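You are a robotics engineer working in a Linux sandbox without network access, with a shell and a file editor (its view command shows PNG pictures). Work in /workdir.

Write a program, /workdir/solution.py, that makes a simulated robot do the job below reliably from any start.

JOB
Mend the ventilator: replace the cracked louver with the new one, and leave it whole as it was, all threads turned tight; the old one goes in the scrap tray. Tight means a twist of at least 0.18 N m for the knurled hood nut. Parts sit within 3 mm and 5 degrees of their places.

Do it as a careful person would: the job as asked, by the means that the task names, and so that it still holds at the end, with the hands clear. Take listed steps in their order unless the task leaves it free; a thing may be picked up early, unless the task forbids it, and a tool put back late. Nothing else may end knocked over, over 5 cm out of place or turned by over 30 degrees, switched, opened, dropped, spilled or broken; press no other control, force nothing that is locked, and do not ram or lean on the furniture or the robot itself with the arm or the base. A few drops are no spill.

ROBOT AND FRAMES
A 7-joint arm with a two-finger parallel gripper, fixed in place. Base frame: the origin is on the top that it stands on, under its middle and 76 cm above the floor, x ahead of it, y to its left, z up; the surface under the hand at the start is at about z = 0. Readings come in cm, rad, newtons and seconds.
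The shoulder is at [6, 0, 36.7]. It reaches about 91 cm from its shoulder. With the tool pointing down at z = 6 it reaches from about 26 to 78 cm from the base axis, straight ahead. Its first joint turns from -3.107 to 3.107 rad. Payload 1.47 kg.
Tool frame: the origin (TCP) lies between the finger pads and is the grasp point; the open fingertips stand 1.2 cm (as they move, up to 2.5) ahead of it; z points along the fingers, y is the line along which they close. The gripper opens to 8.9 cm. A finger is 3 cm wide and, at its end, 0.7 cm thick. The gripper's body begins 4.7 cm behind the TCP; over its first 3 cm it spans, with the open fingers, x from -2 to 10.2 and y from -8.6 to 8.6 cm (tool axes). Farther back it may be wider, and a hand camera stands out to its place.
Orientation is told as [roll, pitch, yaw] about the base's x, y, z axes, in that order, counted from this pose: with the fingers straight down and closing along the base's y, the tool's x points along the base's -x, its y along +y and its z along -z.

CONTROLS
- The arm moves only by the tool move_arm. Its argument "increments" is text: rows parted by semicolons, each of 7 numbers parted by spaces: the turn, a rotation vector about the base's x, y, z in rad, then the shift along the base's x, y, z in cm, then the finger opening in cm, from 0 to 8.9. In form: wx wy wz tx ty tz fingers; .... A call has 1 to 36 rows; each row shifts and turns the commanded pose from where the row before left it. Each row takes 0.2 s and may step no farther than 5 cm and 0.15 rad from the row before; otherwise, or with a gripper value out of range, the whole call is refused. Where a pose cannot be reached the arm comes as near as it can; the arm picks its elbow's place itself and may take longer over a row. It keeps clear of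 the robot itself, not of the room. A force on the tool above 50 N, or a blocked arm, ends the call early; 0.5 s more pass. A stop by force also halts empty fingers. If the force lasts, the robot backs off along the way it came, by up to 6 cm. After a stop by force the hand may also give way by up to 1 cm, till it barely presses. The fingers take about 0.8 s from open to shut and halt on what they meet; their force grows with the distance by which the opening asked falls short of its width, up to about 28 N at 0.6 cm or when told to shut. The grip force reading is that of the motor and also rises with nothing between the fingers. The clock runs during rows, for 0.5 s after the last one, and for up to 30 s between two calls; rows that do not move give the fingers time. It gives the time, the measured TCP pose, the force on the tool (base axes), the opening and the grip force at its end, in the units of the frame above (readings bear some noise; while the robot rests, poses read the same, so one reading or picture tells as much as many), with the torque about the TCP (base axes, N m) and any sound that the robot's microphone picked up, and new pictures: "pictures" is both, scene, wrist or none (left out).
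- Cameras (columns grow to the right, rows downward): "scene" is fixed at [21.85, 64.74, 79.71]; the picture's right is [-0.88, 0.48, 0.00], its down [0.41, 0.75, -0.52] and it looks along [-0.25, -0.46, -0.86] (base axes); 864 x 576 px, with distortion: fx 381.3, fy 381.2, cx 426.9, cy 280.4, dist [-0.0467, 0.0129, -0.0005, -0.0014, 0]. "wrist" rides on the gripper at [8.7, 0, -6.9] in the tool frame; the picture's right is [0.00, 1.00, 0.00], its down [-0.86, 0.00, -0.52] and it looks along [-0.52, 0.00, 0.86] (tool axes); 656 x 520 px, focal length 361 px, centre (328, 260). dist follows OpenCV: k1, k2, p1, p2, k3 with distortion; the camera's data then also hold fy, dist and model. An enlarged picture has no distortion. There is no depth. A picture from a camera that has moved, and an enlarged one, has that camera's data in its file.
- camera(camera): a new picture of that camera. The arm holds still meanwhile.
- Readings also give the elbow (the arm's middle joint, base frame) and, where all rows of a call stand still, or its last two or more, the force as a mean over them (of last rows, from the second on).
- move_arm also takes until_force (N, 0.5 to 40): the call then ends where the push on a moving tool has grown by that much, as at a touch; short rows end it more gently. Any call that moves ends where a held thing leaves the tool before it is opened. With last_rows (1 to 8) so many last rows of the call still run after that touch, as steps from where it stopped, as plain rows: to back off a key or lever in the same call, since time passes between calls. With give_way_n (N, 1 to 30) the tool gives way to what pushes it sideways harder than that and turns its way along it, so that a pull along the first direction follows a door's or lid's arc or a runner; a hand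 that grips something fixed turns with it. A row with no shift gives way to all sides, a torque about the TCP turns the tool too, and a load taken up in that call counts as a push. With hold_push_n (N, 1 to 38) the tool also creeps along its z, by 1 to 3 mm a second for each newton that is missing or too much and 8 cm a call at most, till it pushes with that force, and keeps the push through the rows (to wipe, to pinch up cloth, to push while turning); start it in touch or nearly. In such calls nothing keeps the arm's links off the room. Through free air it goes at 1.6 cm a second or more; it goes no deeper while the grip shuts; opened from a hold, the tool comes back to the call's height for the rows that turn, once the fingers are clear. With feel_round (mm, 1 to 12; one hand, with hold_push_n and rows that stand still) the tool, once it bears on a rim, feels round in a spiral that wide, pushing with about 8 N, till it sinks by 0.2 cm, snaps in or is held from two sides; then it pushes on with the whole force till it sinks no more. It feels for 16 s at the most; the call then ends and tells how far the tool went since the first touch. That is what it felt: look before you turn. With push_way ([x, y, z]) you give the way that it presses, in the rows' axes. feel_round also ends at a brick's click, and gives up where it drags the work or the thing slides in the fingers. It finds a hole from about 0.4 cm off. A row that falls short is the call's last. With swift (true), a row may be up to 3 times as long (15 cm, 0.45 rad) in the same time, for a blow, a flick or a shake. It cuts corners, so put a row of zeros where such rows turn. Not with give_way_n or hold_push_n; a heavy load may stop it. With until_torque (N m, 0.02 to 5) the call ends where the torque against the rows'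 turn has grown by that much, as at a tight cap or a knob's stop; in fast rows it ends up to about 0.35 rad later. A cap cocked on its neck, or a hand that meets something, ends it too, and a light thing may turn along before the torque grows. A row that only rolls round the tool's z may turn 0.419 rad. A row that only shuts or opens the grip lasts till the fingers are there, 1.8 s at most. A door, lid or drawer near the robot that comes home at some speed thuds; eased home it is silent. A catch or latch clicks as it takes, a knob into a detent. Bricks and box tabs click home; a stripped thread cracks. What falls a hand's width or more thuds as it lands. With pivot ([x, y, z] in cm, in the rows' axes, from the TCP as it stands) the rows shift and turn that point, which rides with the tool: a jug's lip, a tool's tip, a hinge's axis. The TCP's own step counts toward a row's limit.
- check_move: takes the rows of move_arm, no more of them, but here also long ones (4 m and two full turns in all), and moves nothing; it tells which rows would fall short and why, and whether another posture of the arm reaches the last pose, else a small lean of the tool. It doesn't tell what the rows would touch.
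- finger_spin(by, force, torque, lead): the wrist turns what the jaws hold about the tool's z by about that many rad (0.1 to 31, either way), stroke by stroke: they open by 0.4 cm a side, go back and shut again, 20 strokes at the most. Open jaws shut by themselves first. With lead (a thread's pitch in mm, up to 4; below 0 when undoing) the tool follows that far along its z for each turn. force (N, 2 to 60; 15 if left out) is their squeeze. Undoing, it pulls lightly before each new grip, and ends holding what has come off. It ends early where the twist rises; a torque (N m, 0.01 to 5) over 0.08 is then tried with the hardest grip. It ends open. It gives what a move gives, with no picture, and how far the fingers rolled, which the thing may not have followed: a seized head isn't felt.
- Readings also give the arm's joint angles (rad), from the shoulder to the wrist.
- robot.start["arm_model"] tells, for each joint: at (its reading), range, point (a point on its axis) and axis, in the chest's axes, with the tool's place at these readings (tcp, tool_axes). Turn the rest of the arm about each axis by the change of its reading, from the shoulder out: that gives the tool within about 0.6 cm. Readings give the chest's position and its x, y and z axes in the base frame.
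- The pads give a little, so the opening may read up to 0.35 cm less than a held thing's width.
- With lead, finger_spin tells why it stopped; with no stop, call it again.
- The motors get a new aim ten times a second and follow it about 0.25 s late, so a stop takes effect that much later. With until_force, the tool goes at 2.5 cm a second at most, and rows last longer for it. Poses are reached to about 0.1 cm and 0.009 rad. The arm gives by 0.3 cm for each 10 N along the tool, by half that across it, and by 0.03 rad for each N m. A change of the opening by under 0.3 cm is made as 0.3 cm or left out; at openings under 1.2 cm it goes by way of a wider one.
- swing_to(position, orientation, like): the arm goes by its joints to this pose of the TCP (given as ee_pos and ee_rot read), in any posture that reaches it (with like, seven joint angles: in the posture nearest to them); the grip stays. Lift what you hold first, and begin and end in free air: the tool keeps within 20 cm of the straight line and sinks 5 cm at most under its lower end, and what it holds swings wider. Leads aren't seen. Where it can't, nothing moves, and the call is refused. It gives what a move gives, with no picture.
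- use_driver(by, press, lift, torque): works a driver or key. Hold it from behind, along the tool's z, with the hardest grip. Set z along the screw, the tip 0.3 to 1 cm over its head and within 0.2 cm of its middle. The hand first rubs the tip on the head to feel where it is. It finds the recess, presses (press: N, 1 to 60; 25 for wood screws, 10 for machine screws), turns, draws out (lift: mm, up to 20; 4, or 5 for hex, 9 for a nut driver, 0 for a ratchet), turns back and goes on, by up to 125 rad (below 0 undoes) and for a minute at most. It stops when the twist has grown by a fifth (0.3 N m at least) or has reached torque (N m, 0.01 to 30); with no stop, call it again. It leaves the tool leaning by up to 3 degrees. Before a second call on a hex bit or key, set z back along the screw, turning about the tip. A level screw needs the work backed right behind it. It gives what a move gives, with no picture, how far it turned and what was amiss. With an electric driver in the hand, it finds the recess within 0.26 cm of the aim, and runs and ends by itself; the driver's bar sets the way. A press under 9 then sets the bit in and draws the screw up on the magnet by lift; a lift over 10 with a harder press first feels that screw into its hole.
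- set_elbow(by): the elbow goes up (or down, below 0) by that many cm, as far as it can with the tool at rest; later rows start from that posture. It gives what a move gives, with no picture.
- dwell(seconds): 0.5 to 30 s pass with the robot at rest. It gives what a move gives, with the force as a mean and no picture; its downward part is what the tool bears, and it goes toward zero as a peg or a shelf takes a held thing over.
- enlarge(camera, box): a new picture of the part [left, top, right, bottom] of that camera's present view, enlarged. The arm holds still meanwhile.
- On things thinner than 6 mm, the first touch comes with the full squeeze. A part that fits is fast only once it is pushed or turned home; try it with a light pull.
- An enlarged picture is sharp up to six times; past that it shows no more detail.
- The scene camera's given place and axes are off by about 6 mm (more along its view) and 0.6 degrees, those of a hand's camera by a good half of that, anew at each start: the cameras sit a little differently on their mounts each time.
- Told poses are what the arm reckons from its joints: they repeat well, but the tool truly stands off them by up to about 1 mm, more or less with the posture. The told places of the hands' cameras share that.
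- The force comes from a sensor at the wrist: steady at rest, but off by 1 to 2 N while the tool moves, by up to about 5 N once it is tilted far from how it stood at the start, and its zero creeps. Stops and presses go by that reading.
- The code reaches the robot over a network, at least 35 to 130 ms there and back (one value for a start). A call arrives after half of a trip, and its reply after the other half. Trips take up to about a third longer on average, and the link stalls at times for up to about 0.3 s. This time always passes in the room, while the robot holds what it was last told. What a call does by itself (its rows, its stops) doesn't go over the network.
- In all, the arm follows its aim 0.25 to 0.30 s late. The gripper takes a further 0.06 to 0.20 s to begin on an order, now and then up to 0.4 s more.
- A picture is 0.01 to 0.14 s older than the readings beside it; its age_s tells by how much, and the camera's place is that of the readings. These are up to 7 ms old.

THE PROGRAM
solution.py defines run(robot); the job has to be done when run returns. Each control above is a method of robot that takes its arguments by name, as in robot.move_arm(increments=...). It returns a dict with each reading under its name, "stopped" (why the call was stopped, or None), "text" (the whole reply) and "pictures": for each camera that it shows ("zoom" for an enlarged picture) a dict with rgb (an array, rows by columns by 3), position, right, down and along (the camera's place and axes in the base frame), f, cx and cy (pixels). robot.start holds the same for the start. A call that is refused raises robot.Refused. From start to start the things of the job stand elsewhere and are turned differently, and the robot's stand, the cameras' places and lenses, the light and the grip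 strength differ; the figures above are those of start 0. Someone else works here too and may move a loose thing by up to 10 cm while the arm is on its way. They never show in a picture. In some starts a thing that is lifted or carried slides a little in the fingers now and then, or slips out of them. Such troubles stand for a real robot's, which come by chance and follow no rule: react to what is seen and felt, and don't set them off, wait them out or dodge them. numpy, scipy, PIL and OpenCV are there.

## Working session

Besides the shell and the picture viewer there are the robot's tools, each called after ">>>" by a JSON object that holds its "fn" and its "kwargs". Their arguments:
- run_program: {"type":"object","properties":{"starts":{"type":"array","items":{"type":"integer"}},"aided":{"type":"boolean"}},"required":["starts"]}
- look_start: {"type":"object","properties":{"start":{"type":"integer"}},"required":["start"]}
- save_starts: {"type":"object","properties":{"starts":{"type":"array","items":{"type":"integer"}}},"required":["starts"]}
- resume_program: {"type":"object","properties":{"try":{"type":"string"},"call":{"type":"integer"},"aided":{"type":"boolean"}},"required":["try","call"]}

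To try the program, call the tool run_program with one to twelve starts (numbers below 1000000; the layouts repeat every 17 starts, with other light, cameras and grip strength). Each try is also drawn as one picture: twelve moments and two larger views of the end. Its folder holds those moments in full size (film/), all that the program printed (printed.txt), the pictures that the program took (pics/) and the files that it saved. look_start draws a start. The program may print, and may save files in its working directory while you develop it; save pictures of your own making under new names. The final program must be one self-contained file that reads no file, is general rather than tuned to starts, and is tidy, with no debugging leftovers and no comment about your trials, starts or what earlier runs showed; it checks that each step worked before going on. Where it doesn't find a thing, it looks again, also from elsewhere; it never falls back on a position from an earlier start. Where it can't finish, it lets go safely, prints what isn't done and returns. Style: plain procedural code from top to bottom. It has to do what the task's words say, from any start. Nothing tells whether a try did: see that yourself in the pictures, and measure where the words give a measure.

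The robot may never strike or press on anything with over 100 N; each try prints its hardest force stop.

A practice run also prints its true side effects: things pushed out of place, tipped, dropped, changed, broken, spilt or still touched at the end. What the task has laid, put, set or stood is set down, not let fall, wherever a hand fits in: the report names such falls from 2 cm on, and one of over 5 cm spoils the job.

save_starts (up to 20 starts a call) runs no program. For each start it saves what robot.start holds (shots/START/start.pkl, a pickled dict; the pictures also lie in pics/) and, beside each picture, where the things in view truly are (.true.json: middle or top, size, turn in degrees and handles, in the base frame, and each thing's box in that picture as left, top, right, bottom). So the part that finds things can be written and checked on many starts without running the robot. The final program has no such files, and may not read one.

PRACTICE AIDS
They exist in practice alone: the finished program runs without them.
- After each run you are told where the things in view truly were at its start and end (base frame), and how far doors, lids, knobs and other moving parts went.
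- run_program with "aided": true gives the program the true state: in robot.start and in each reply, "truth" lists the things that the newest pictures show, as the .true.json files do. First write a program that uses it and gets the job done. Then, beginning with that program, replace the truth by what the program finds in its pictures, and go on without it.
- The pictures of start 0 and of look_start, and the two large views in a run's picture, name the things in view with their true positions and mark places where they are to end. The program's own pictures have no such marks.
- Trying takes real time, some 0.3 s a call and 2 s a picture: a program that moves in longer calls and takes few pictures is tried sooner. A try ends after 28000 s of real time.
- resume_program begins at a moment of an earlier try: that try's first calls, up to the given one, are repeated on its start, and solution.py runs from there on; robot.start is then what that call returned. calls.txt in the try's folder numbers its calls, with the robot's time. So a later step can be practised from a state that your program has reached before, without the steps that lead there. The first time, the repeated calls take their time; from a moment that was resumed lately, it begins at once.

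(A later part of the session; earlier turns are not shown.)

View /tmp/m.png

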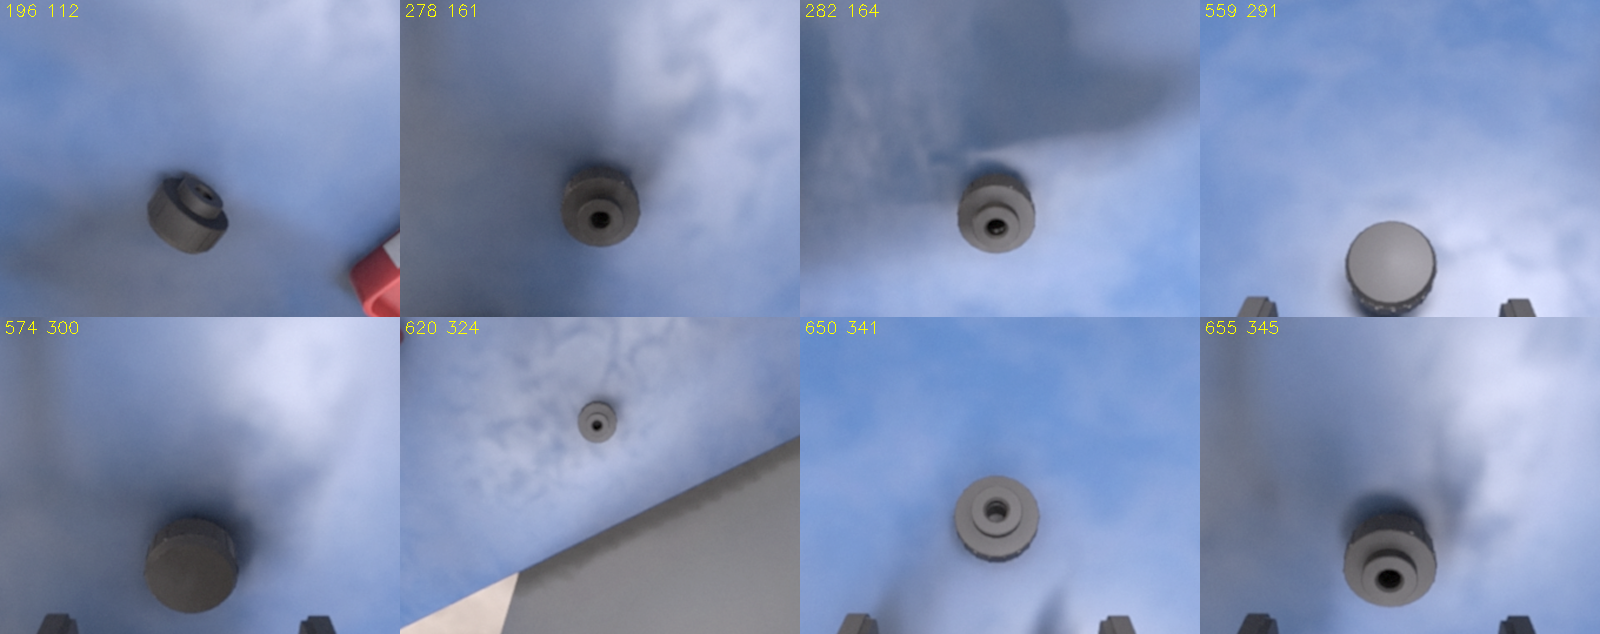

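```bash
cd /workdir && for s in 7 12 9; do echo == $s; grep -v "held?\|bore\|on rod\|  free\| pole \|undo\|pull\|STEP\|spots\|no room" runs/031_start$s/log.txt | cut -c1-150 | sed -n '4,48p'; done
```

```text
== 7
179 held nut 0.86 [-0.14 0.00 2.81] [0.00 0.00 -1.00]
179 TEST drop 0.00 24
185 SOUND heard: thud
187 TRUTH [[[43.20 -2.60 1.20] 180]]
217 tumbled nut [[0.52 43.00 -2.40 0.90 0.00 0.00 -1.00] [0.50 43.30 -2.50 1.70 0.43 -0.56 0.71] [0.44 43.30 -2.40 1.70 0.30 0.64 0.71] [0.44 43.20 -2
225 part nut 0.72 0.91 [43.11 -2.18 2.58] [-0.03 0.03 -1.00]
232 held nut 0.72 [-0.81 0.00 1.53] [0.46 -0.00 0.89]
238 park [64.00 8.00 0.00] 0.10 0.26
244 set down nut -0.32
254 SWING [-0.07 1.36 1.40 0.53 1.82 -1.65 -1.63]
264 tumbled nut [[0.44 63.60 8.40 1.70 1.00 0.09 0.00] [0.38 63.50 8.40 1.70 -0.99 0.12 0.00] [0.34 63.70 8.50 1.70 0.93 0.38 0.00] [0.32 63.50 8.30 1
264 TRUTH [[[63.70 8.40 1.70] 90]] None
264 TROUBLE the nut is not where it was set down [62.76 7.91 10.96] 8.88 
293 tumbled nut [[0.59 63.70 8.50 1.70 0.98 0.19 0.00] [0.37 63.60 8.50 1.70 -0.29 -0.64 0.71] [0.36 63.80 8.50 1.70 0.59 -0.38 0.71] [0.34 63.60 8.40
301 part nut 0.65 0.90 [62.23 8.11 1.66] [0.98 0.17 0.00]
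308 held nut 0.77 [-1.14 0.00 1.66] [0.96 0.00 -0.26]
314 park [42.00 6.00 0.00] 0.03 0.00
318 set down nut 0.35
323 part nut 0.51 0.50 [41.89 5.61 0.00] [0.00 0.00 1.00]
323 TRUTH [[[42.20 5.70 1.20] 0]] [nut [41.89 5.61 0.00] [0.00 0.00 1.00]]
327 part nut 0.63 0.84 [42.01 5.74 0.00] [0.00 0.00 1.00]
334 held nut 0.88 [-0.14 0.00 2.68] [0.00 -0.00 -1.00]
334 TRUTH [[[42.10 5.70 6.30] 0]]
335 held nut 0.87 [-0.14 0.00 2.68] [0.00 -0.00 -1.00]
335 TEST drop 0.90 12
345 SOUND heard: thud
348 TRUTH [[[42.60 3.10 1.20] 0]]
378 tumbled nut [[0.79 42.50 3.10 1.40 0.00 0.00 1.00] [0.51 42.60 3.10 1.70 0.71 -0.02 0.71] [0.49 42.60 3.10 1.70 0.61 0.36 0.71] [0.45 42.60 3.10 1
384 part nut 0.62 0.88 [42.43 3.09 0.00] [0.00 0.00 1.00]
391 held nut 0.88 [-0.06 0.00 2.77] [0.00 0.00 -1.00]
391 TRUTH [[[42.50 3.10 6.20] 0]]
392 held nut 0.91 [-0.06 0.00 2.77] [0.00 0.00 -1.00]
392 TEST drop 0.45 22
398 SOUND heard: thud
400 TRUTH [[[47.50 -17.50 1.20] 0]]
433 tumbled nut [[0.79 47.30 -17.50 1.40 0.00 0.00 1.00] [0.49 47.30 -17.60 1.70 -0.25 -0.66 0.71] [0.47 47.30 -17.60 1.70 0.05 -0.71 0.71] [0.45 47.3
437 part nut 0.80 0.88 [47.34 -17.43 0.00] [0.00 0.00 1.00]
444 held nut 0.53 [0.04 -0.00 2.78] [0.00 0.00 -1.00]
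444 TRUTH [[[47.50 -17.50 6.20] 0]]
452 park [42.00 6.00 0.00] 1.00 0.00
457 set down nut 0.04
460 part nut 0.62 0.88 [42.00 6.02 0.00] [0.00 0.00 1.00]
460 TRUTH [[[42.20 6.00 1.20] 0]] [nut [42.00 6.02 0.00] [0.00 0.00 1.00]]
== 12
163 held nut 0.70 [0.09 -0.00 2.82] [-0.01 0.00 -1.00]
163 TEST drop 0.00 24
169 SOUND heard: thud
172 TRUTH []
204 tumbled nut [[0.58 33.90 41.00 0.90 0.00 0.00 -1.00] [0.45 34.20 41.00 1.70 0.29 0.65 0.71] [0.44 34.20 41.30 1.70 -0.80 -0.60 0.00] [0.43 34.30 4
210 part nut 0.60 0.93 [34.13 41.24 2.48] [-0.05 0.01 -1.00]
218 held nut 0.76 [-0.70 -0.00 1.41] [0.44 0.00 0.90]
225 park [36.00 36.00 0.00] 0.09 0.00
231 set down nut -0.38
245 tumbled nut [[0.67 36.40 36.30 1.70 -1.00 -0.10 0.00] [0.49 36.20 36.30 1.70 -0.53 0.47 0.71] [0.39 36.30 36.30 1.70 -0.70 0.12 0.71] [0.39 36.50 
245 TRUTH [[[36.50 36.30 1.70] 90]] [nut [37.70 36.46 1.66] [-1.00 -0.10 0.00]]
251 part nut 0.57 0.83 [37.92 36.70 1.66] [-0.99 -0.15 0.00]
259 held nut 0.78 [-0.91 0.00 1.88] [0.92 -0.00 -0.40]
264 park [36.00 36.00 0.00] 0.04 0.00
269 set down nut 0.59
273 part nut 0.97 0.75 [36.83 36.17 0.00] [0.00 0.00 1.00]
273 TRUTH [[[36.70 36.10 1.20] 0]] [nut [36.83 36.17 0.00] [0.00 0.00 1.00]]
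280 part nut 0.67 0.84 [36.78 36.21 0.00] [0.00 0.00 1.00]
288 held nut 0.82 [-0.02 -0.00 2.80] [0.00 -0.00 -1.00]
288 TRUTH [[[36.70 36.10 6.20] 0]]
289 held nut 0.80 [-0.02 -0.00 2.80] [0.00 -0.00 -1.00]
289 TEST drop 0.90 12
297 SOUND heard: thud
299 TRUTH [[[45.90 29.10 1.60] 50]]
331 tumbled nut [[0.33 44.20 25.50 2.90 0.83 -0.55 0.00] [0.32 44.60 26.10 2.90 0.73 -0.68 0.00] [0.29 43.60 23.70 2.90 1.00 -0.06 0.00] [0.22 44.50 2
341 tumbled nut [[0.13 45.80 17.60 2.90 0.36 0.61 0.71] [0.07 46.80 18.30 2.90 0.25 0.97 0.00] [0.05 45.80 17.60 2.20 0.00 0.00 -1.00] [0.04 48.40 18.
374 tumbled nut [[0.21 40.70 23.40 1.70 -1.00 -0.08 0.00] [0.17 40.60 23.50 1.70 -0.88 0.48 0.00] [0.17 41.10 23.80 1.70 -0.71 0.00 0.71] [0.17 41.20 
387 tumbled nut [[0.30 34.70 -1.90 1.70 0.81 -0.59 0.00] [0.23 33.90 -1.90 1.70 0.58 -0.81 0.00] [0.14 34.90 -0.90 1.70 -0.86 0.51 0.00] [0.09 33.70 -
417 tumbled nut [[0.21 53.60 26.40 2.90 -0.68 -0.73 0.00] [0.20 54.60 25.20 2.90 -0.81 -0.59 0.00] [0.17 53.30 26.50 2.90 0.03 -0.71 0.71] [0.17 54.50
432 tumbled nut [[0.75 45.90 29.20 1.70 0.44 0.55 0.71] [0.73 45.90 29.20 1.70 -0.41 0.58 0.71] [0.71 45.90 29.10 1.40 0.00 0.00 1.00] [0.58 45.90 29.
445 TRUTH [[[45.90 29.10 1.60] 50]]
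== 9
163 held nut 0.81 [-0.00 0.00 2.75] [-0.00 -0.00 -1.00]
163 TEST drop 0.00 24
169 SOUND heard: thud
172 TRUTH []
203 tumbled nut [[0.63 39.70 44.20 0.90 0.00 0.00 -1.00] [0.49 39.90 44.20 1.70 0.03 -0.71 0.71] [0.47 39.90 44.50 1.70 -0.50 -0.87 0.00] [0.46 39.90 
210 part nut 0.61 0.94 [39.64 44.20 2.30] [0.00 0.00 -1.00]
218 held nut 0.77 [-0.49 -0.00 1.18] [0.43 -0.00 0.90]
224 park [36.00 40.00 0.00] 0.08 0.01
230 set down nut -0.29
243 tumbled nut [[0.53 36.00 37.70 1.70 -0.98 0.18 0.00] [0.51 36.00 37.60 1.70 -0.97 0.26 0.00] [0.39 35.90 37.60 1.70 0.56 0.43 0.71] [0.38 36.00 37
243 TRUTH [[[36.10 37.70 1.70] 90]] [nut [37.33 37.40 1.62] [-0.98 0.19 0.06]]
249 part nut 0.49 0.89 [37.29 37.47 1.62] [-0.98 0.17 0.06]
257 held nut 0.88 [-1.11 -0.00 1.84] [0.93 -0.00 -0.38]
262 park [36.00 40.00 0.00] 0.02 0.00
267 set down nut 0.43
271 part nut 0.62 0.59 [36.67 39.91 0.00] [0.00 0.00 1.00]
271 TRUTH [[[36.50 40.00 1.20] 0]] [nut [36.67 39.91 0.00] [0.00 0.00 1.00]]
278 part nut 0.68 0.81 [36.63 39.93 0.00] [0.00 0.00 1.00]
285 held nut 0.83 [-0.00 0.00 2.81] [-0.00 -0.00 -1.00]
285 TRUTH [[[36.50 39.90 6.20] 0]]
286 held nut 0.85 [-0.00 -0.00 2.81] [-0.00 -0.00 -1.00]
286 TEST drop 0.90 12
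293 SOUND heard: thud
294 SOUND heard: thud, thud
```

```bash
cd /workdir && ls && wc -l src/*.py && cat src/a_head.py src/b_vision.py
```

```text
dev
pics
runs
shots
solution.py
src
start0
  132 src/a_head.py
  244 src/b_vision.py
  106 src/c_find.py
  144 src/d_room.py
  151 src/e_move.py
  331 src/f_sight.py
  502 src/g_job.py
 1610 total
"""Mend the ventilator: nut and hood off, cracked louver into the scrap tray, new louver on,
hood on, nut on and tight.  Lengths are in cm, angles in rad, all in the base frame."""
import cv2
import numpy as np
from scipy import ndimage
from scipy.spatial import cKDTree
from scipy.spatial.transform import Rotation

UP = np.array([0.0, 0.0, 1.0])
DOWN = np.diag([-1.0, 1.0, -1.0])       # the tool's axes at yaw 0
SHOULDER = np.array([6.0, 0.0, 36.7])

# The parts are solids of revolution.  "shape" is the (radius, height) profile from the foot up,
# "creases" are circles that show as edges inside the outline, "rests" are the tilts at which a
# part can lie still, "width" is what the fingers grip at the height "waist", "grip" is the height
# of the TCP over the part's foot when they do, and "seat" is the foot's height on the ventilator.
LOUVER = dict(shape=[(0, 0), (2.7, 0), (2.7, 3.4), (0, 3.4)],
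              creases=[(2.7, 3.4), (0.52, 3.36), (2.7, 0), (0.52, 0.04)],
              rests=[0, np.pi / 2], width=5.4, grip=2.95, waist=1.7, seat=12.5)
PARTS = {
    'pole': dict(shape=[(0, 0), (7, 0), (7, 0.9), (6.7, 1.2), (2, 1.2), (1.7, 3.5), (1.3, 3.5),
                        (1.3, 11.6), (4, 11.6), (5.1, 12.25), (5.8, 12.25), (5.8, 12.5), (0.4, 12.5),
                        (0.4, 19.6), (0.3, 19.7), (0, 19.7)],
                 creases=[], colour='black'),
    'new louver': dict(LOUVER, colour='white'),
    'cracked louver': dict(LOUVER, colour='ochre'),
    'hood': dict(shape=[(0, 0), (4.5, 0), (4.32, 0.55), (3.2, 1.4), (1.6, 1.8), (1.6, 3.2), (0, 3.2)],
                 creases=[(1.6, 3.2), (0.52, 3.16)], colour='white',
                 rests=[0, 2.37, np.pi], width=3.2, grip=4.35, waist=2.5, seat=15.3),
    'nut': dict(shape=[(0, 0), (1, 0), (1, 0.6), (1.6, 0.6), (1.66, 0.85), (1.66, 1.9), (1.49, 2.3), (0, 2.3)],
                creases=[(1.49, 2.3), (0.42, 0.02)], colour='black',
                rests=[0, np.pi / 4, np.pi / 2, np.pi], width=3.35, grip=2.8, waist=1.35, seat=18.5),
}
ASSEMBLY = ['cracked louver', 'hood', 'nut']
PLATE = 12.5
ROD_TOP = 19.7
NUT_LOOSE = 19.2                        # the nut's foot where it rests on the start of the thread
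LEAD = 0.125 / (2 * np.pi)              # the thread's rise for each rad
SWING = 2.3                             # the last joint turns from -SWING to SWING in a stroke
TIGHT = 0.3                             # N m; well over the 0.18 asked
PITCHES = (-0.45, 0.9)                  # how far the tool can lean near the table, camera down and up

S = {}                                  # what the program knows while it runs


# ---------------------------------------------------------------- geometry

def wrap(angle):
    return (angle + np.pi) % (2 * np.pi) - np.pi


def unit(v):
    return v / (np.linalg.norm(v, axis=-1, keepdims=True) + 1e-12)


def at(p, z):
    return np.array([p[0], p[1], z], float)


def apart(p, q):
    return float(np.hypot(p[0] - q[0], p[1] - q[1]))


def heading(angle):
    return np.array([np.cos(angle), np.sin(angle), 0.0])


def bearing(p, origin=SHOULDER):
    return np.arctan2(p[1] - origin[1], p[0] - origin[0])


def turn_by(vector):
    return Rotation.from_rotvec(vector).as_matrix()


def turn_between(a, b):
    return Rotation.from_matrix(b @ a.T).as_rotvec()


def upright(yaw):
    return turn_by(UP * yaw) @ DOWN


def yaw_of(axes):
    return np.arctan2(-axes[0, 1], axes[1, 1])


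def twist_of(position, axes):
    """About where the arm's last joint stands in this pose."""
    return wrap(np.pi + bearing(position) - yaw_of(axes))


def twisted(position, twist, pitch=0.0):
    """The tool's axes with the last joint at about this twist; a pitch raises the camera."""
    return upright(np.pi + bearing(position) - twist) @ turn_by([0.0, pitch, 0.0])


def frame(axis):
    """Axes whose z is the given direction."""
    x = unit(np.cross([0.0, 1.0, 0.0] if abs(axis[2]) > 0.75 else UP, axis))
    return np.column_stack([x, np.cross(axis, x), axis])


def lean(axis):
    return float(np.arccos(np.clip(axis[2], -1, 1)))


def height(name):
    return PARTS[name]['shape'][-1][1]


def radius(name):
    return max(r for r, _ in PARTS[name]['shape'])


def tip_reach(opening):
    """How far the fingertips stand ahead of the TCP."""
    return np.sqrt(5.5 ** 2 - (opening / 2 - 0.9) ** 2) - 3.0


def inside(points, solid, margin=0.0):
    """Which points lie in a solid, given as (name, foot, axis), grown by the margin."""
    name, foot, axis = solid
    r, z = np.array(PARTS[name]['shape'][1:-1], float).T
    d = points - foot
    h = d @ axis
    across = np.sqrt(np.maximum((d * d).sum(-1) - h * h, 0))
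    z = z + 1e-6 * np.arange(len(z))
    limit = np.max([np.interp(h + s, z, r) for s in np.linspace(-1, 1, 5) * max(margin, 0)], 0)
    return (h > -margin) & (h < z[-1] + margin) & (across < limit + margin)


# ---------------------------------------------------------------- pictures

def camera_of(picture):
    axes = np.column_stack([picture[k] for k in ('right', 'down', 'along')])
    return np.array(picture['position'], float), Rotation.from_matrix(axes).as_matrix()


def make_view(camera):
    """The newest picture of a camera, with its colour maps and the hand as it stood."""
    picture, wrist = S['reading']['pictures'][camera], camera == 'wrist'
    rgb = cv2.GaussianBlur(np.asarray(picture['rgb'], np.float32), (0, 0), 0.8)
    red, green, blue = cv2.split(cv2.GaussianBlur(rgb, (0, 0), 0.8))
    blueness = (blue - red) / (blue + red + 20)
    warmth = (red - green) / (red + green + 20)
    value = np.maximum(np.maximum(red, green), blue)

    def ramp(x, low, high):
        return np.clip((x - low) / (high - low), 0, 1)

    grey = ramp(np.abs(blueness), 0.2, 0.1)
    colours = {
        'table': ramp(blueness, 0.12, 0.22) * ramp(warmth, 0.0, -0.02) * ramp(blue - red, 14, 26),
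        'white': ramp(np.abs(blueness), 0.14, 0.05) * ramp(value, 90, 190),
        'pale': ramp(np.abs(blueness), 0.16, 0.08) * ramp(value, 55, 105),
        'black': np.maximum(grey, ramp(value, 50, 30)) * ramp(value, 150, 100),
        'red': ramp(warmth, 0.1, 0.2) * ramp(green - blue, 30, 15),
        'ochre': ramp((green - blue) / (green + blue + 20), 0.04, 0.12) * ramp(warmth, 0.22, 0.16),
    }
    return dict(rgb=rgb, colours=colours, wrist=wrist, camera=camera_of(picture),
                f=np.array([picture['f'], picture.get('fy', picture['f'])], float),
                centre=np.array([picture['cx'], picture['cy']], float), dist=picture.get('dist'),
                tcp=S['tcp'], tool=S['tool'], opening=S['reading']['opening'],
                held=held_solid() if wrist and S['held'] else None)


def eye(view, mount=None):
    """Place and axes of the camera.  The mount holds the hand camera's errors: a shift and a turn
    on the gripper, and a tilt of the whole hand against its told pose."""
    if not view['wrist']:
        return view['camera']
    mount = S['mount'] if mount is None else mount
    position, axes = S['hand camera']
    tool = turn_by(at(mount[6:], 0)) @ view['tool']
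    return view['tcp'] + tool @ (position + mount[:3]), tool @ axes @ turn_by(mount[3:6])


def project(view, points, mount=None):
    position, axes = eye(view, mount)
    d = (points - position) @ axes
    xy = d[..., :2] / np.maximum(d[..., 2:], 1e-3)
    xy = np.clip(xy, -3, 3)
    if view['dist'] is not None:
        k1, k2, p1, p2, k3 = view['dist']
        x, y = xy[..., 0], xy[..., 1]
        q = np.minimum(x * x + y * y, 2.5)
        s = 1 + q * (k1 + q * (k2 + q * k3))
        xy = np.stack([x * s + 2 * p1 * x * y + p2 * (q + 2 * x * x),
                       y * s + 2 * p2 * x * y + p1 * (q + 2 * y * y)], -1)
    return xy * view['f'] + view['centre'] - 0.5


def sample(image, pixels):
    shape = pixels.shape[:-1]
    flat = pixels.reshape(-1, 2).astype(np.float32)
    flat = np.concatenate([flat, np.zeros((-len(flat) % 1024, 2), np.float32)]).reshape(-1, 1024, 2)
    values = cv2.remap(image, flat[..., 0], flat[..., 1], cv2.INTER_LINEAR)
    return values.reshape(-1, *image.shape[2:])[:int(np.prod(shape))].reshape(shape + image.shape[2:])


def in_picture(view, pixels, border=2):
    size = np.array(view['rgb'].shape[1::-1])
    return np.all((pixels > border) & (pixels < size - 1 - border), -1)


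def in_fingers(view, points):
    x, y, z = np.moveaxis((points - view['tcp']) @ view['tool'], -1, 0)
    back = tip_reach(view['opening']) + 0.15 - z
    out = np.abs(y) - view['opening'] / 2
    return (back > 0) & (back < 8) & (np.abs(x) < 1.7) & (out > -0.08) \
        & (out < 0.95 + np.clip(back - 0.8, 0, 3.5))


def visible(view, points, solids):
    """Which points the camera sees past the solids and the fingers."""
    position = eye(view)[0]
    way = unit(position - points)[:, None]
    seen = in_picture(view, project(view, points), 4)
    for solid in solids:
        middle = solid[1] + solid[2] * height(solid[0]) / 2
        size = np.hypot(radius(solid[0]), height(solid[0]) / 2)
        steps = ((middle - points) * way[:, 0]).sum(-1)[:, None] + np.arange(-size, size, 0.2)
        hits = inside(points[:, None] + way * steps[..., None], solid, -0.04)
        seen &= ~(hits & (steps > 0.15)).any(1)
    if view['wrist']:
        steps = np.arange(4, 16, 0.2)[:, None]
        near = np.linalg.norm(position - points, axis=1)[:, None] > steps.T
        seen &= ~(in_fingers(view, position - way * steps) & near).any(1)
    return seen


def edges_of(view, solid, others):
    """Visible edge points of a solid in its own axes, with their normals in the picture
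    and a flag for those on the outline."""
    name, foot, axis = solid
    axes = frame(axis)
    camera = (eye(view)[0] - foot) @ axes
    shape = np.array(PARTS[name]['shape'], float)
    slopes = np.diff(shape, axis=0)
    normals = unit(np.column_stack([slopes[:, 1], -slopes[:, 0]]))
    points, tangents, outline = [], [], []

    def circle(r, z):
        a = np.linspace(0, 2 * np.pi, int(24 + 12 * r), endpoint=False)
        out = np.column_stack([np.cos(a), np.sin(a), 0 * a])
        return out, out * r + UP * z

    def facing(normal, out, p):
        return ((out * normal[0] + UP * normal[1]) * (camera - p)).sum(1) > 0

    def add(p, tangent, flag):
        points.append(p)
        tangents.append(tangent)
        outline.append(np.full(len(p), flag))

    for i in range(1, len(shape) - 1):
        if slopes[i - 1, 0] * slopes[i, 1] > slopes[i - 1, 1] * slopes[i, 0]:
            out, p = circle(*shape[i])
            before, after = facing(normals[i - 1], out, p), facing(normals[i], out, p)
            add(p[before != after], np.cross(UP, out[before != after]), True)
            if tuple(shape[i]) in PARTS[name]['creases']:
                add(p[before & after], np.cross(UP, out[before & after]), False)
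    for r, z in PARTS[name]['creases']:
        if r < 1 and (camera[2] - z) * (z - height(name) / 2) > 0:
            out, p = circle(r, z)
            add(p, np.cross(UP, out), False)
    for (r, z), slope, normal in zip(shape, slopes, normals):
        cosine = (r - (camera[2] - z) * normal[1] / max(normal[0], 1e-6)) / np.hypot(*camera[:2])
        if abs(cosine) < 1 and slope[1] > 0.5:
            for side in (-1, 1):
                out = heading(np.arctan2(camera[1], camera[0]) + side * np.arccos(cosine))
                along = out * slope[0] + UP * slope[1]
                t = np.linspace(0.1, 0.9, int(2 + 2.5 * slope[1]))[:, None]
                add(out * r + UP * z + t * along, unit(along) + 0 * t, True)
    points, tangents, outline = map(np.concatenate, (points, tangents, outline))
    world = foot + points @ axes.T
    keep = visible(view, world, [solid] + others)
    world = world[keep]
    step = unit(project(view, world + 0.01 * tangents[keep] @ axes.T) - project(view, world))
    return points[keep], step[:, ::-1] * [1, -1], outline[keep]


def contrast(view, pixels, normals, offsets):
    """Strength of the colour step across each edge point, at offsets along its normal."""
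    line = pixels[:, None] + normals[:, None] * offsets[:, None]
    step = sample(view['rgb'], line + normals[:, None]) - sample(view['rgb'], line - normals[:, None])
    return np.linalg.norm(step, axis=-1) * in_picture(view, line)


def nearest_edges(view, pixels, normals, reach):
    """Offset of the picture's edge from each point, and how far it can be trusted."""
    offsets = np.linspace(-reach - 1, reach + 1, 41)
    strength = contrast(view, pixels, normals, offsets)
    peaks = (strength[:, 1:-1] >= strength[:, :-2]) & (strength[:, 1:-1] > strength[:, 2:])
    merit = peaks * np.sqrt(strength[:, 1:-1]) * np.exp(-(offsets[1:-1] / (reach + 1)) ** 2)
    best = merit.argmax(1) + 1
    rows = np.arange(len(best))
    left, peak, right = (strength[rows, best + k] for k in (-1, 0, 1))
    shift = np.clip(0.5 * (left - right) / np.minimum(left + right - 2 * peak, -1e-6), -1, 1)
    trust = peaks[rows, best - 1] * np.clip((peak - 4) / 16, 0, 1)
    return offsets[best] + shift * (offsets[1] - offsets[0]), trust


def model_edges(view, solids, others, gap):
    """Edge points of each solid; creases within gap pixels of an outline are left out."""
    edges = [edges_of(view, s, solids[:k] + solids[k + 1:] + list(others)) for k, s in enumerate(solids)]
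    pixels = [project(view, s[1] + e[0] @ frame(s[2]).T) for s, e in zip(solids, edges)]
    outline = np.concatenate([p[e[2]] for p, e in zip(pixels, edges)] + [np.full((1, 2), -1e3)])
    tree = cKDTree(outline)
    keep = [e[2] | (tree.query(p)[0] > gap) for p, e in zip(pixels, edges)]
    return [(k, e[0][m], e[1][m], p[m]) for k, (e, p, m) in enumerate(zip(edges, pixels, keep)) if m.any()]


def fit(views, model, start, spread, reaches, others=(), calibrate=False):
    """Fits model(numbers), a list of solids, to the edges in the views.  With calibrate the
    last eight numbers are the camera's mount.  Gives the numbers and the share of the edges
    that were found in place."""
    start, spread = np.array(start, float), np.array(spread, float)
    numbers = start.copy()

    def errors(x):
        rows, solids = [], model(x)
        for view, k, points, normals, target in matches:
            _, foot, axis = solids[k]
            pixels = project(view, foot + points @ frame(axis).T, x[-8:] if calibrate else None)
            rows.append(((pixels - target) * normals).sum(1))
        return np.concatenate(rows)

    for reach in reaches:
        matches, trust = [], []
        for view in views:
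            for k, points, normals, pixels in model_edges(view, model(numbers), others, reach + 4):
                offset, weight = nearest_edges(view, pixels, normals, reach)
                matches.append((view, k, points, normals, pixels + normals * offset[:, None]))
                trust.append(weight)
        if sum(map(len, trust)) < 15:
            return numbers, 0.0
        trust = np.concatenate(trust)
        error = errors(numbers)
        slope = np.column_stack([(errors(numbers + d) - error) / 0.01 for d in np.diag(0.01 * spread)])
        step = np.zeros(len(numbers))
        for scale in np.array([2, 1, 0.5, 0.25, 0.25, 0.25]) * reach:
            weight = trust / (1 + ((error + slope @ step) / scale) ** 2) ** 2
            step = -np.linalg.solve((slope.T * weight) @ slope + np.eye(len(step)),
                                    (slope.T * weight) @ error + (numbers - start) / spread)
        numbers = numbers + step * spread
        if calibrate:
            S['mount'] = numbers[-8:]
    return numbers, float(np.mean(trust * (np.abs(errors(numbers)) < 0.4 * reaches[-1] + 0.3)))


def best_shift(views, solids, span, others=()):
    """The level shift of the solids, up to span, that lays their edges best on the pictures',
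    and how well it does."""
    line = np.linspace(-span, span, 2 * int(span / 0.15) + 1)
    shifts = np.stack(np.meshgrid(line, line, [0.0]), -1).reshape(-1, 3)
    score, count = np.zeros(len(shifts)), 10
    for view in views:
        for k, points, normals, _ in model_edges(view, solids, others, 5):
            pixels = project(view, solids[k][1] + points[::2] @ frame(solids[k][2]).T + shifts[:, None])
            across = 1.5 * normals[::2]
            step = sample(view['rgb'], pixels + across) - sample(view['rgb'], pixels - across)
            step = np.linalg.norm(step, axis=-1) * in_picture(view, pixels)
            score += (step / (step + 30)).sum(1)
            count += step.shape[1]
    return shifts[score.argmax()], score.max() / count


def stack(centre, names, play=(0, 0)):
    """The pole at centre with the named parts on it; all but the nut have play on the rod."""
    return [('pole', at(centre, 0), UP)] + \
        [(n, at(centre, S['nut foot']) if n == 'nut' else at(centre, 0) + at(play, PARTS[n]['seat']), UP)
         for n in names]
```

```bash
cd /workdir && cat src/c_find.py src/d_room.py
```

```text
# ---------------------------------------------------------------- finding things

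CELL = 0.5
FLOOR = np.stack(np.meshgrid(np.arange(-70, 88, CELL), np.arange(-82, 82, CELL), [0.0],
                             indexing='ij'), -1)[:, :, 0]
VOXEL = 1.5
ROOM = np.stack(np.meshgrid(np.arange(-75, 96, VOXEL), np.arange(-90, 90, VOXEL),
                            np.arange(2.5, 28, VOXEL), indexing='ij'), -1)
TRAY = np.array([12.0, 10.0, 2.8])
TRAY_FLOOR = 0.4


def fill_hull(mask, pixels, value=1):
    hull = cv2.convexHull(np.round(np.clip(pixels, -3000, 3000) * 8).astype(np.int32))
    return cv2.fillConvexPoly(mask, hull, value, shift=3)


def past_fingers(view):
    """The part of the picture that the hand leaves open."""
    if 'open' not in view:
        view['open'] = np.ones(view['rgb'].shape[:2], np.float32)
        tip, half = tip_reach(view['opening']), view['opening'] / 2
        for side in (-1, 1) if view['wrist'] else ():
            corners = [(x, side * (half + y), z) for x in (-1.8, 1.8) for y, z in
                       ((-0.2, tip + 0.2), (1, tip + 0.2), (-0.2, tip - 3.5), (-2, -5), (4.5, -3))]
            fill_hull(view['open'], project(view, view['tcp'] + np.array(corners) @ view['tool'].T), 0)
        if view['held']:
            fill_hull(view['open'], project(view, surface(view['held'])), 0)
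            view['open'] = cv2.erode(view['open'], np.ones((9, 9), np.uint8))
    return view['open']


def ring_mean(view, colour, z, inner, outer):
    """For each cell of the table, the share of a colour in a ring round it at height z."""
    pixels = project(view, FLOOR + UP * z)
    shown = sample(past_fingers(view), pixels) * ((FLOOR - eye(view)[0]) @ eye(view)[1][:, 2] > 5)
    line = np.arange(-int(outer / CELL), int(outer / CELL) + 1) * CELL
    distance = np.hypot(line[:, None], line)
    ring = ((distance >= inner) & (distance <= outer)).astype(np.float32)
    cover = cv2.filter2D(shown.astype(np.float32), -1, ring / ring.sum())
    share = cv2.filter2D((sample(view['colours'][colour], pixels) * shown).astype(np.float32),
                         -1, ring / ring.sum())
    return np.where(cover > 0.45, share / np.maximum(cover, 0.45), np.nan)


def rings_for(name, level):
    """Weighted rings (weight, colour, height, inner and outer radius) that mark a thing."""
    if name == 'ventilator':
        return [(0.5, 'black', 1, 0, 6.5), (-0.5, 'black', 0.5, 8, 9.5), (0.9, 'white', 15.8, 0, 4.2),
                (-0.9, 'white', 15.3, 5, 6.5), (0.3, 'black', 20.3, 0, 1.4)]
    if name == 'pole':
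        return [(1.2, 'black', 1, 0, 6.5), (-1, 'black', 0.5, 8, 9.5), (-0.6, 'black', 12.4, 2, 5.5)]
    if name == 'tray':
        return [(1, 'red', 1.4, 0, 5), (-1, 'red', 1.4, 9, 11)]
    colour, r = PARTS[name]['colour'], radius(name)
    z = level + (0.8 if name == 'hood' else 0.7 * height(name))
    return [(1, colour, z, 0, 0.85 * r), (-1, colour, z, 1.3 * r, 1.3 * r + 1.5),
            (0.15, 'table', z, 1.3 * r, 1.3 * r + 1.5)]


def candidates(views, name, near=None, within=0.0, level=0.0, count=4):
    """The likeliest places of a thing, best first, as (score, place)."""
    scores = np.array([sum(w * ring_mean(v, *ring) for w, *ring in rings_for(name, level)) for v in views])
    shown = ~np.isnan(scores)
    scores = np.where(shown, np.maximum(scores, 0), 0)
    score = 0.5 * scores.max(0) + 0.5 * scores.sum(0) / (shown.sum(0) + 0.3)
    reach = np.linalg.norm((FLOOR - SHOULDER)[..., :2], axis=-1)
    score[(reach < 15) | (reach > 80)] = 0
    if near is not None:
        score[np.linalg.norm((FLOOR - near)[..., :2], axis=-1) > within] = 0
    found = []
    while len(found) < count and score.max() > 0.25:
        place = FLOOR.reshape(-1, 3)[score.argmax()]
        found.append((float(score.max()), place))
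        score[np.linalg.norm(FLOOR - place, axis=-1) < 4] = 0
    return found


def tray_corners(centre, yaw):
    corners = np.array([(x, y, z) for x in (-0.5, 0.5) for y in (-0.5, 0.5) for z in (0, 1)]) * TRAY
    return centre + corners @ turn_by(UP * yaw).T


def fit_tray(view, guess):
    """Centre and yaw of the tray near the guess, and how well its box covers the red."""
    line = np.arange(-13, 13, 0.2)
    patch = at(guess, 1.4) + np.stack(np.meshgrid(line, line, [0.0]), -1)[:, :, 0]
    pixels = project(view, patch)
    shown = sample(past_fingers(view), pixels) > 0.5
    labels, count = ndimage.label((sample(view['colours']['red'], pixels) > 0.5) & shown)
    if not count:
        return guess, 0.0, 0.0
    red = labels == np.bincount(labels[labels > 0]).argmax()
    red = fill_hull(np.zeros(red.shape, np.uint8), np.argwhere(red)[:, ::-1]) > 0
    position = eye(view)[0]

    def overlap(x):
        ray = tray_corners(at(x, 0), x[2] / 7) - position
        spots = position + ray * (1.4 - position[2]) / ray[:, 2:]
        box = fill_hull(np.zeros(red.shape, np.uint8), (spots - patch[0, 0])[:, :2] / 0.2) > 0
        return (box & red & shown).sum() / ((box | red) & shown).sum()

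    best = max((np.array([*patch[red].mean(0)[:2], 7 * a]) for a in np.arange(0, np.pi, 0.08)), key=overlap)
    for size in (1, 1, 0.5, 0.5, 0.25, 0.25, 0.1, 0.1):
        best = max([best] + [best + size * d for d in np.vstack([np.eye(3), -np.eye(3)])], key=overlap)
    return at(best, 0), best[2] / 7, overlap(best) * min(1, red.sum() * 0.04 / (0.7 * TRAY[0] * TRAY[1]))
# ---------------------------------------------------------------- free room

def carve(view):
    """Marks as free all the room through which this picture shows the bare table."""
    table = cv2.morphologyEx((view['colours']['table'] > 0.5).astype(np.uint8), cv2.MORPH_OPEN,
                             np.ones((5, 5), np.uint8))
    labels, count = ndimage.label(table * past_fingers(view))
    if not count:
        return
    areas = np.bincount(labels.ravel())
    areas[0] = 0
    table = cv2.erode((areas > 0.15 * areas.max())[labels].astype(np.float32), np.ones((5, 5), np.uint8))
    position, axes = eye(view)
    S['free'] |= (sample(table, project(view, ROOM)) > 0.9) & ((ROOM - position) @ axes[:, 2] > 5)
    steep = np.linalg.norm((FLOOR - position)[..., :2], axis=-1) < 1.5 * position[2]
    S['bare'] |= (sample(table, project(view, FLOOR)) > 0.9) & steep & ((FLOOR - position) @ axes[:, 2] > 5)
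    S['clutter'] = None


def account_for(place, size):
    """Takes the room round a known thing out of the clutter."""
    S['free'][np.linalg.norm((ROOM[:, :, 0] - place)[..., :2], axis=-1) < size] = True
    S['clutter'] = None


def look_up(grid, values, points):
    """The values of a grid at the points."""
    first, last = grid.reshape(-1, 3)[[0, -1], :values.ndim]
    index = (points[..., :values.ndim] - first) / (last - first) * (np.array(values.shape) - 1)
    return ndimage.map_coordinates(values, np.moveaxis(index, -1, 0), order=1, mode='nearest')


def from_clutter(points):
    """Distance from what may stand on the table beside the things of the job."""
    if S['clutter'] is None:
        layer = look_up(FLOOR, ndimage.minimum_filter(S['bare'], 3).astype(float), ROOM[:, :, 0]) < 0.5
        taken = np.zeros(S['free'].shape, bool)
        for k in range(taken.shape[2]):
            layer = taken[:, :, k] = (ndimage.binary_dilation(layer) if k % 2 else layer) & ~S['free'][:, :, k]
        S['clutter'] = ndimage.distance_transform_edt(~taken) * VOXEL - VOXEL / 2
    above = np.maximum(points[..., 2] - ROOM[0, 0, -1, 2], 0)
    return np.hypot(np.maximum(look_up(ROOM, S['clutter'], points), 0), above)


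def surface(solid):
    """Points all over a solid."""
    shape = np.array(PARTS[solid[0]]['shape'], float)
    rings = np.concatenate([np.linspace(a, b, int(2 + np.linalg.norm(b - a) / 0.8))
                            for a, b in zip(shape, shape[1:])])
    points = [r * heading(a) + z * UP for r, z in rings for a in np.linspace(0, 2 * np.pi, int(4 + 8 * r))]
    return solid[1] + np.array(points) @ frame(solid[2]).T


def scenery(skip=None):
    """The solids of the job as last seen, but for the named part."""
    solids = stack(S['pole'], S['on']) + list(S['loose'].values())
    return [s for s in solids if s[0] != skip]


def obstacles(solids):
    """The solids and the tray's rim as a tree of points."""
    points = [surface(s) for s in solids] + [np.full((1, 3), 1e3)]
    if S['tray']:
        rim = tray_corners(*S['tray'])[[1, 3, 7, 5, 1]]
        points += [np.linspace(a, b, 20) - UP * z for a, b in zip(rim, rim[1:]) for z in (0, 1)]
    return cKDTree(np.concatenate(points))


def wrist_point(position, axes):
    """Where the forearm ends."""
    back = position - 24.7 * axes[:, 2]
    return back + 7.6 * unit(SHOULDER - back - axes[:, 2] * ((SHOULDER - back) @ axes[:, 2]))


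def stretch(position, axes):
    """By how much a pose lies beyond the arm's reach."""
    return np.linalg.norm(wrist_point(position, axes) - SHOULDER) - 64.0


def cramped(position, axes):
    """Whether a pose folds the arm up against its shoulder."""
    return (wrist_point(position, axes) - SHOULDER) @ heading(bearing(position)) < 16.0


def hand_balls(position, axes, opening):
    """Centres and radii of balls that fill the fingers, the hand, its camera and the forearm."""
    tip, half = tip_reach(opening), opening / 2
    balls = [(0, 0, -7.5, 2.8), (0, 0, -12.5, 5.5), (0, 0, -17.5, 5), (0, 0, -23, 5),
             (4.5, 0, -7.5, 2.4), (8.2, 0, -7.4, 2.4)]
    for side in (-1, 1):
        balls += [(x, side * (half + 0.35), tip - 0.45, 0.5) for x in (-1.1, 0, 1.1)]
        balls += [(x, side * (half + 0.6), tip - 2.2, 0.8) for x in (-0.8, 0.8)]
        balls += [(0, side * (half + 1.3), tip - 4.8, 1.7), (0, side * (half + 2), -6, 2.2)]
    balls = np.array(balls)
    wrist = wrist_point(position, axes)
    span = np.linalg.norm(SHOULDER - wrist)
    along = unit(SHOULDER - wrist)
    bend = np.arccos(np.clip((35.1 ** 2 + span ** 2 - 29.8 ** 2) / (2 * 35.1 * span), -1, 1))
    forearm = along * np.cos(bend) + unit(UP - along * along[2]) * np.sin(bend)
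    arm = wrist + np.arange(0, 35, 5)[:, None] * forearm
    return np.vstack([position + balls[:, :3] @ axes.T, arm]), np.append(balls[:, 3], [6.0] * len(arm))


def gaps(poses, opening, tree):
    """The least room that the hand has in these poses: to the things of the job, and to the clutter."""
    centres, radii = map(np.concatenate, zip(*[hand_balls(*pose, opening) for pose in poses]))
    return (tree.query(centres)[0] - radii).min(), (from_clutter(centres) - radii).min()


def way_in(position, axes):
    """Poses that the hand passes on its way down to a pose."""
    back = position - 5 * axes[:, 2]
    return [(position - d * axes[:, 2], axes) for d in (0, 2.5)] + [(back + UP * z, axes) for z in (0, 4, 8, 13)]


def roomiest(options, opening, solids):
    """Of the options (penalty, position, axes), those that the hand fits into, best first."""
    tree = obstacles(solids)
    rated = []
    for penalty, position, axes in options:
        twist = twist_of(position, axes)
        if abs(twist) < 2.45 and stretch(position, axes) < 0 and not cramped(position, axes):
            known, unknown = gaps(way_in(position, axes), opening, tree)
            merit = 2 * min(known, 2) + min(unknown, 2) + 0.3 * min(unknown, 6) - penalty
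            if known > 0.15:
                rated.append((merit - 0.1 * abs(twist - twist_of(*S['aim'])) - 0.15 * abs(twist), position, axes))
    return sorted(rated, key=lambda option: -option[0])


def parking_places(name):
    """Bare places near the pole for a part to wait at, as (penalty, place), best first."""
    places = FLOOR[::4, ::4].reshape(-1, 3)
    bare = (ndimage.distance_transform_edt(S['bare']) * CELL)[::4, ::4].ravel() - radius(name)
    reach = np.linalg.norm((places - SHOULDER)[:, :2], axis=1)
    from_pole = np.linalg.norm(places - S['pole'], axis=1)
    from_others = obstacles(scenery(name)).query(places)[0] - radius(name)
    penalty = 0.5 * np.maximum(7 - bare, 0) + 3 * np.maximum(2 - bare, 0) + np.maximum(8 - from_others, 0) \
        + 0.15 * np.abs(from_pole - 19) + 0.3 * np.maximum(np.abs(reach - 47) - 12, 0) \
        + 0.3 * np.maximum(13 - from_clutter(places + UP * 12), 0)
    found = []
    while len(found) < 8:
        found.append((penalty.min(), places[penalty.argmin()]))
        penalty[np.linalg.norm(places - found[-1][1], axis=1) < 5] = np.inf
    return found
```

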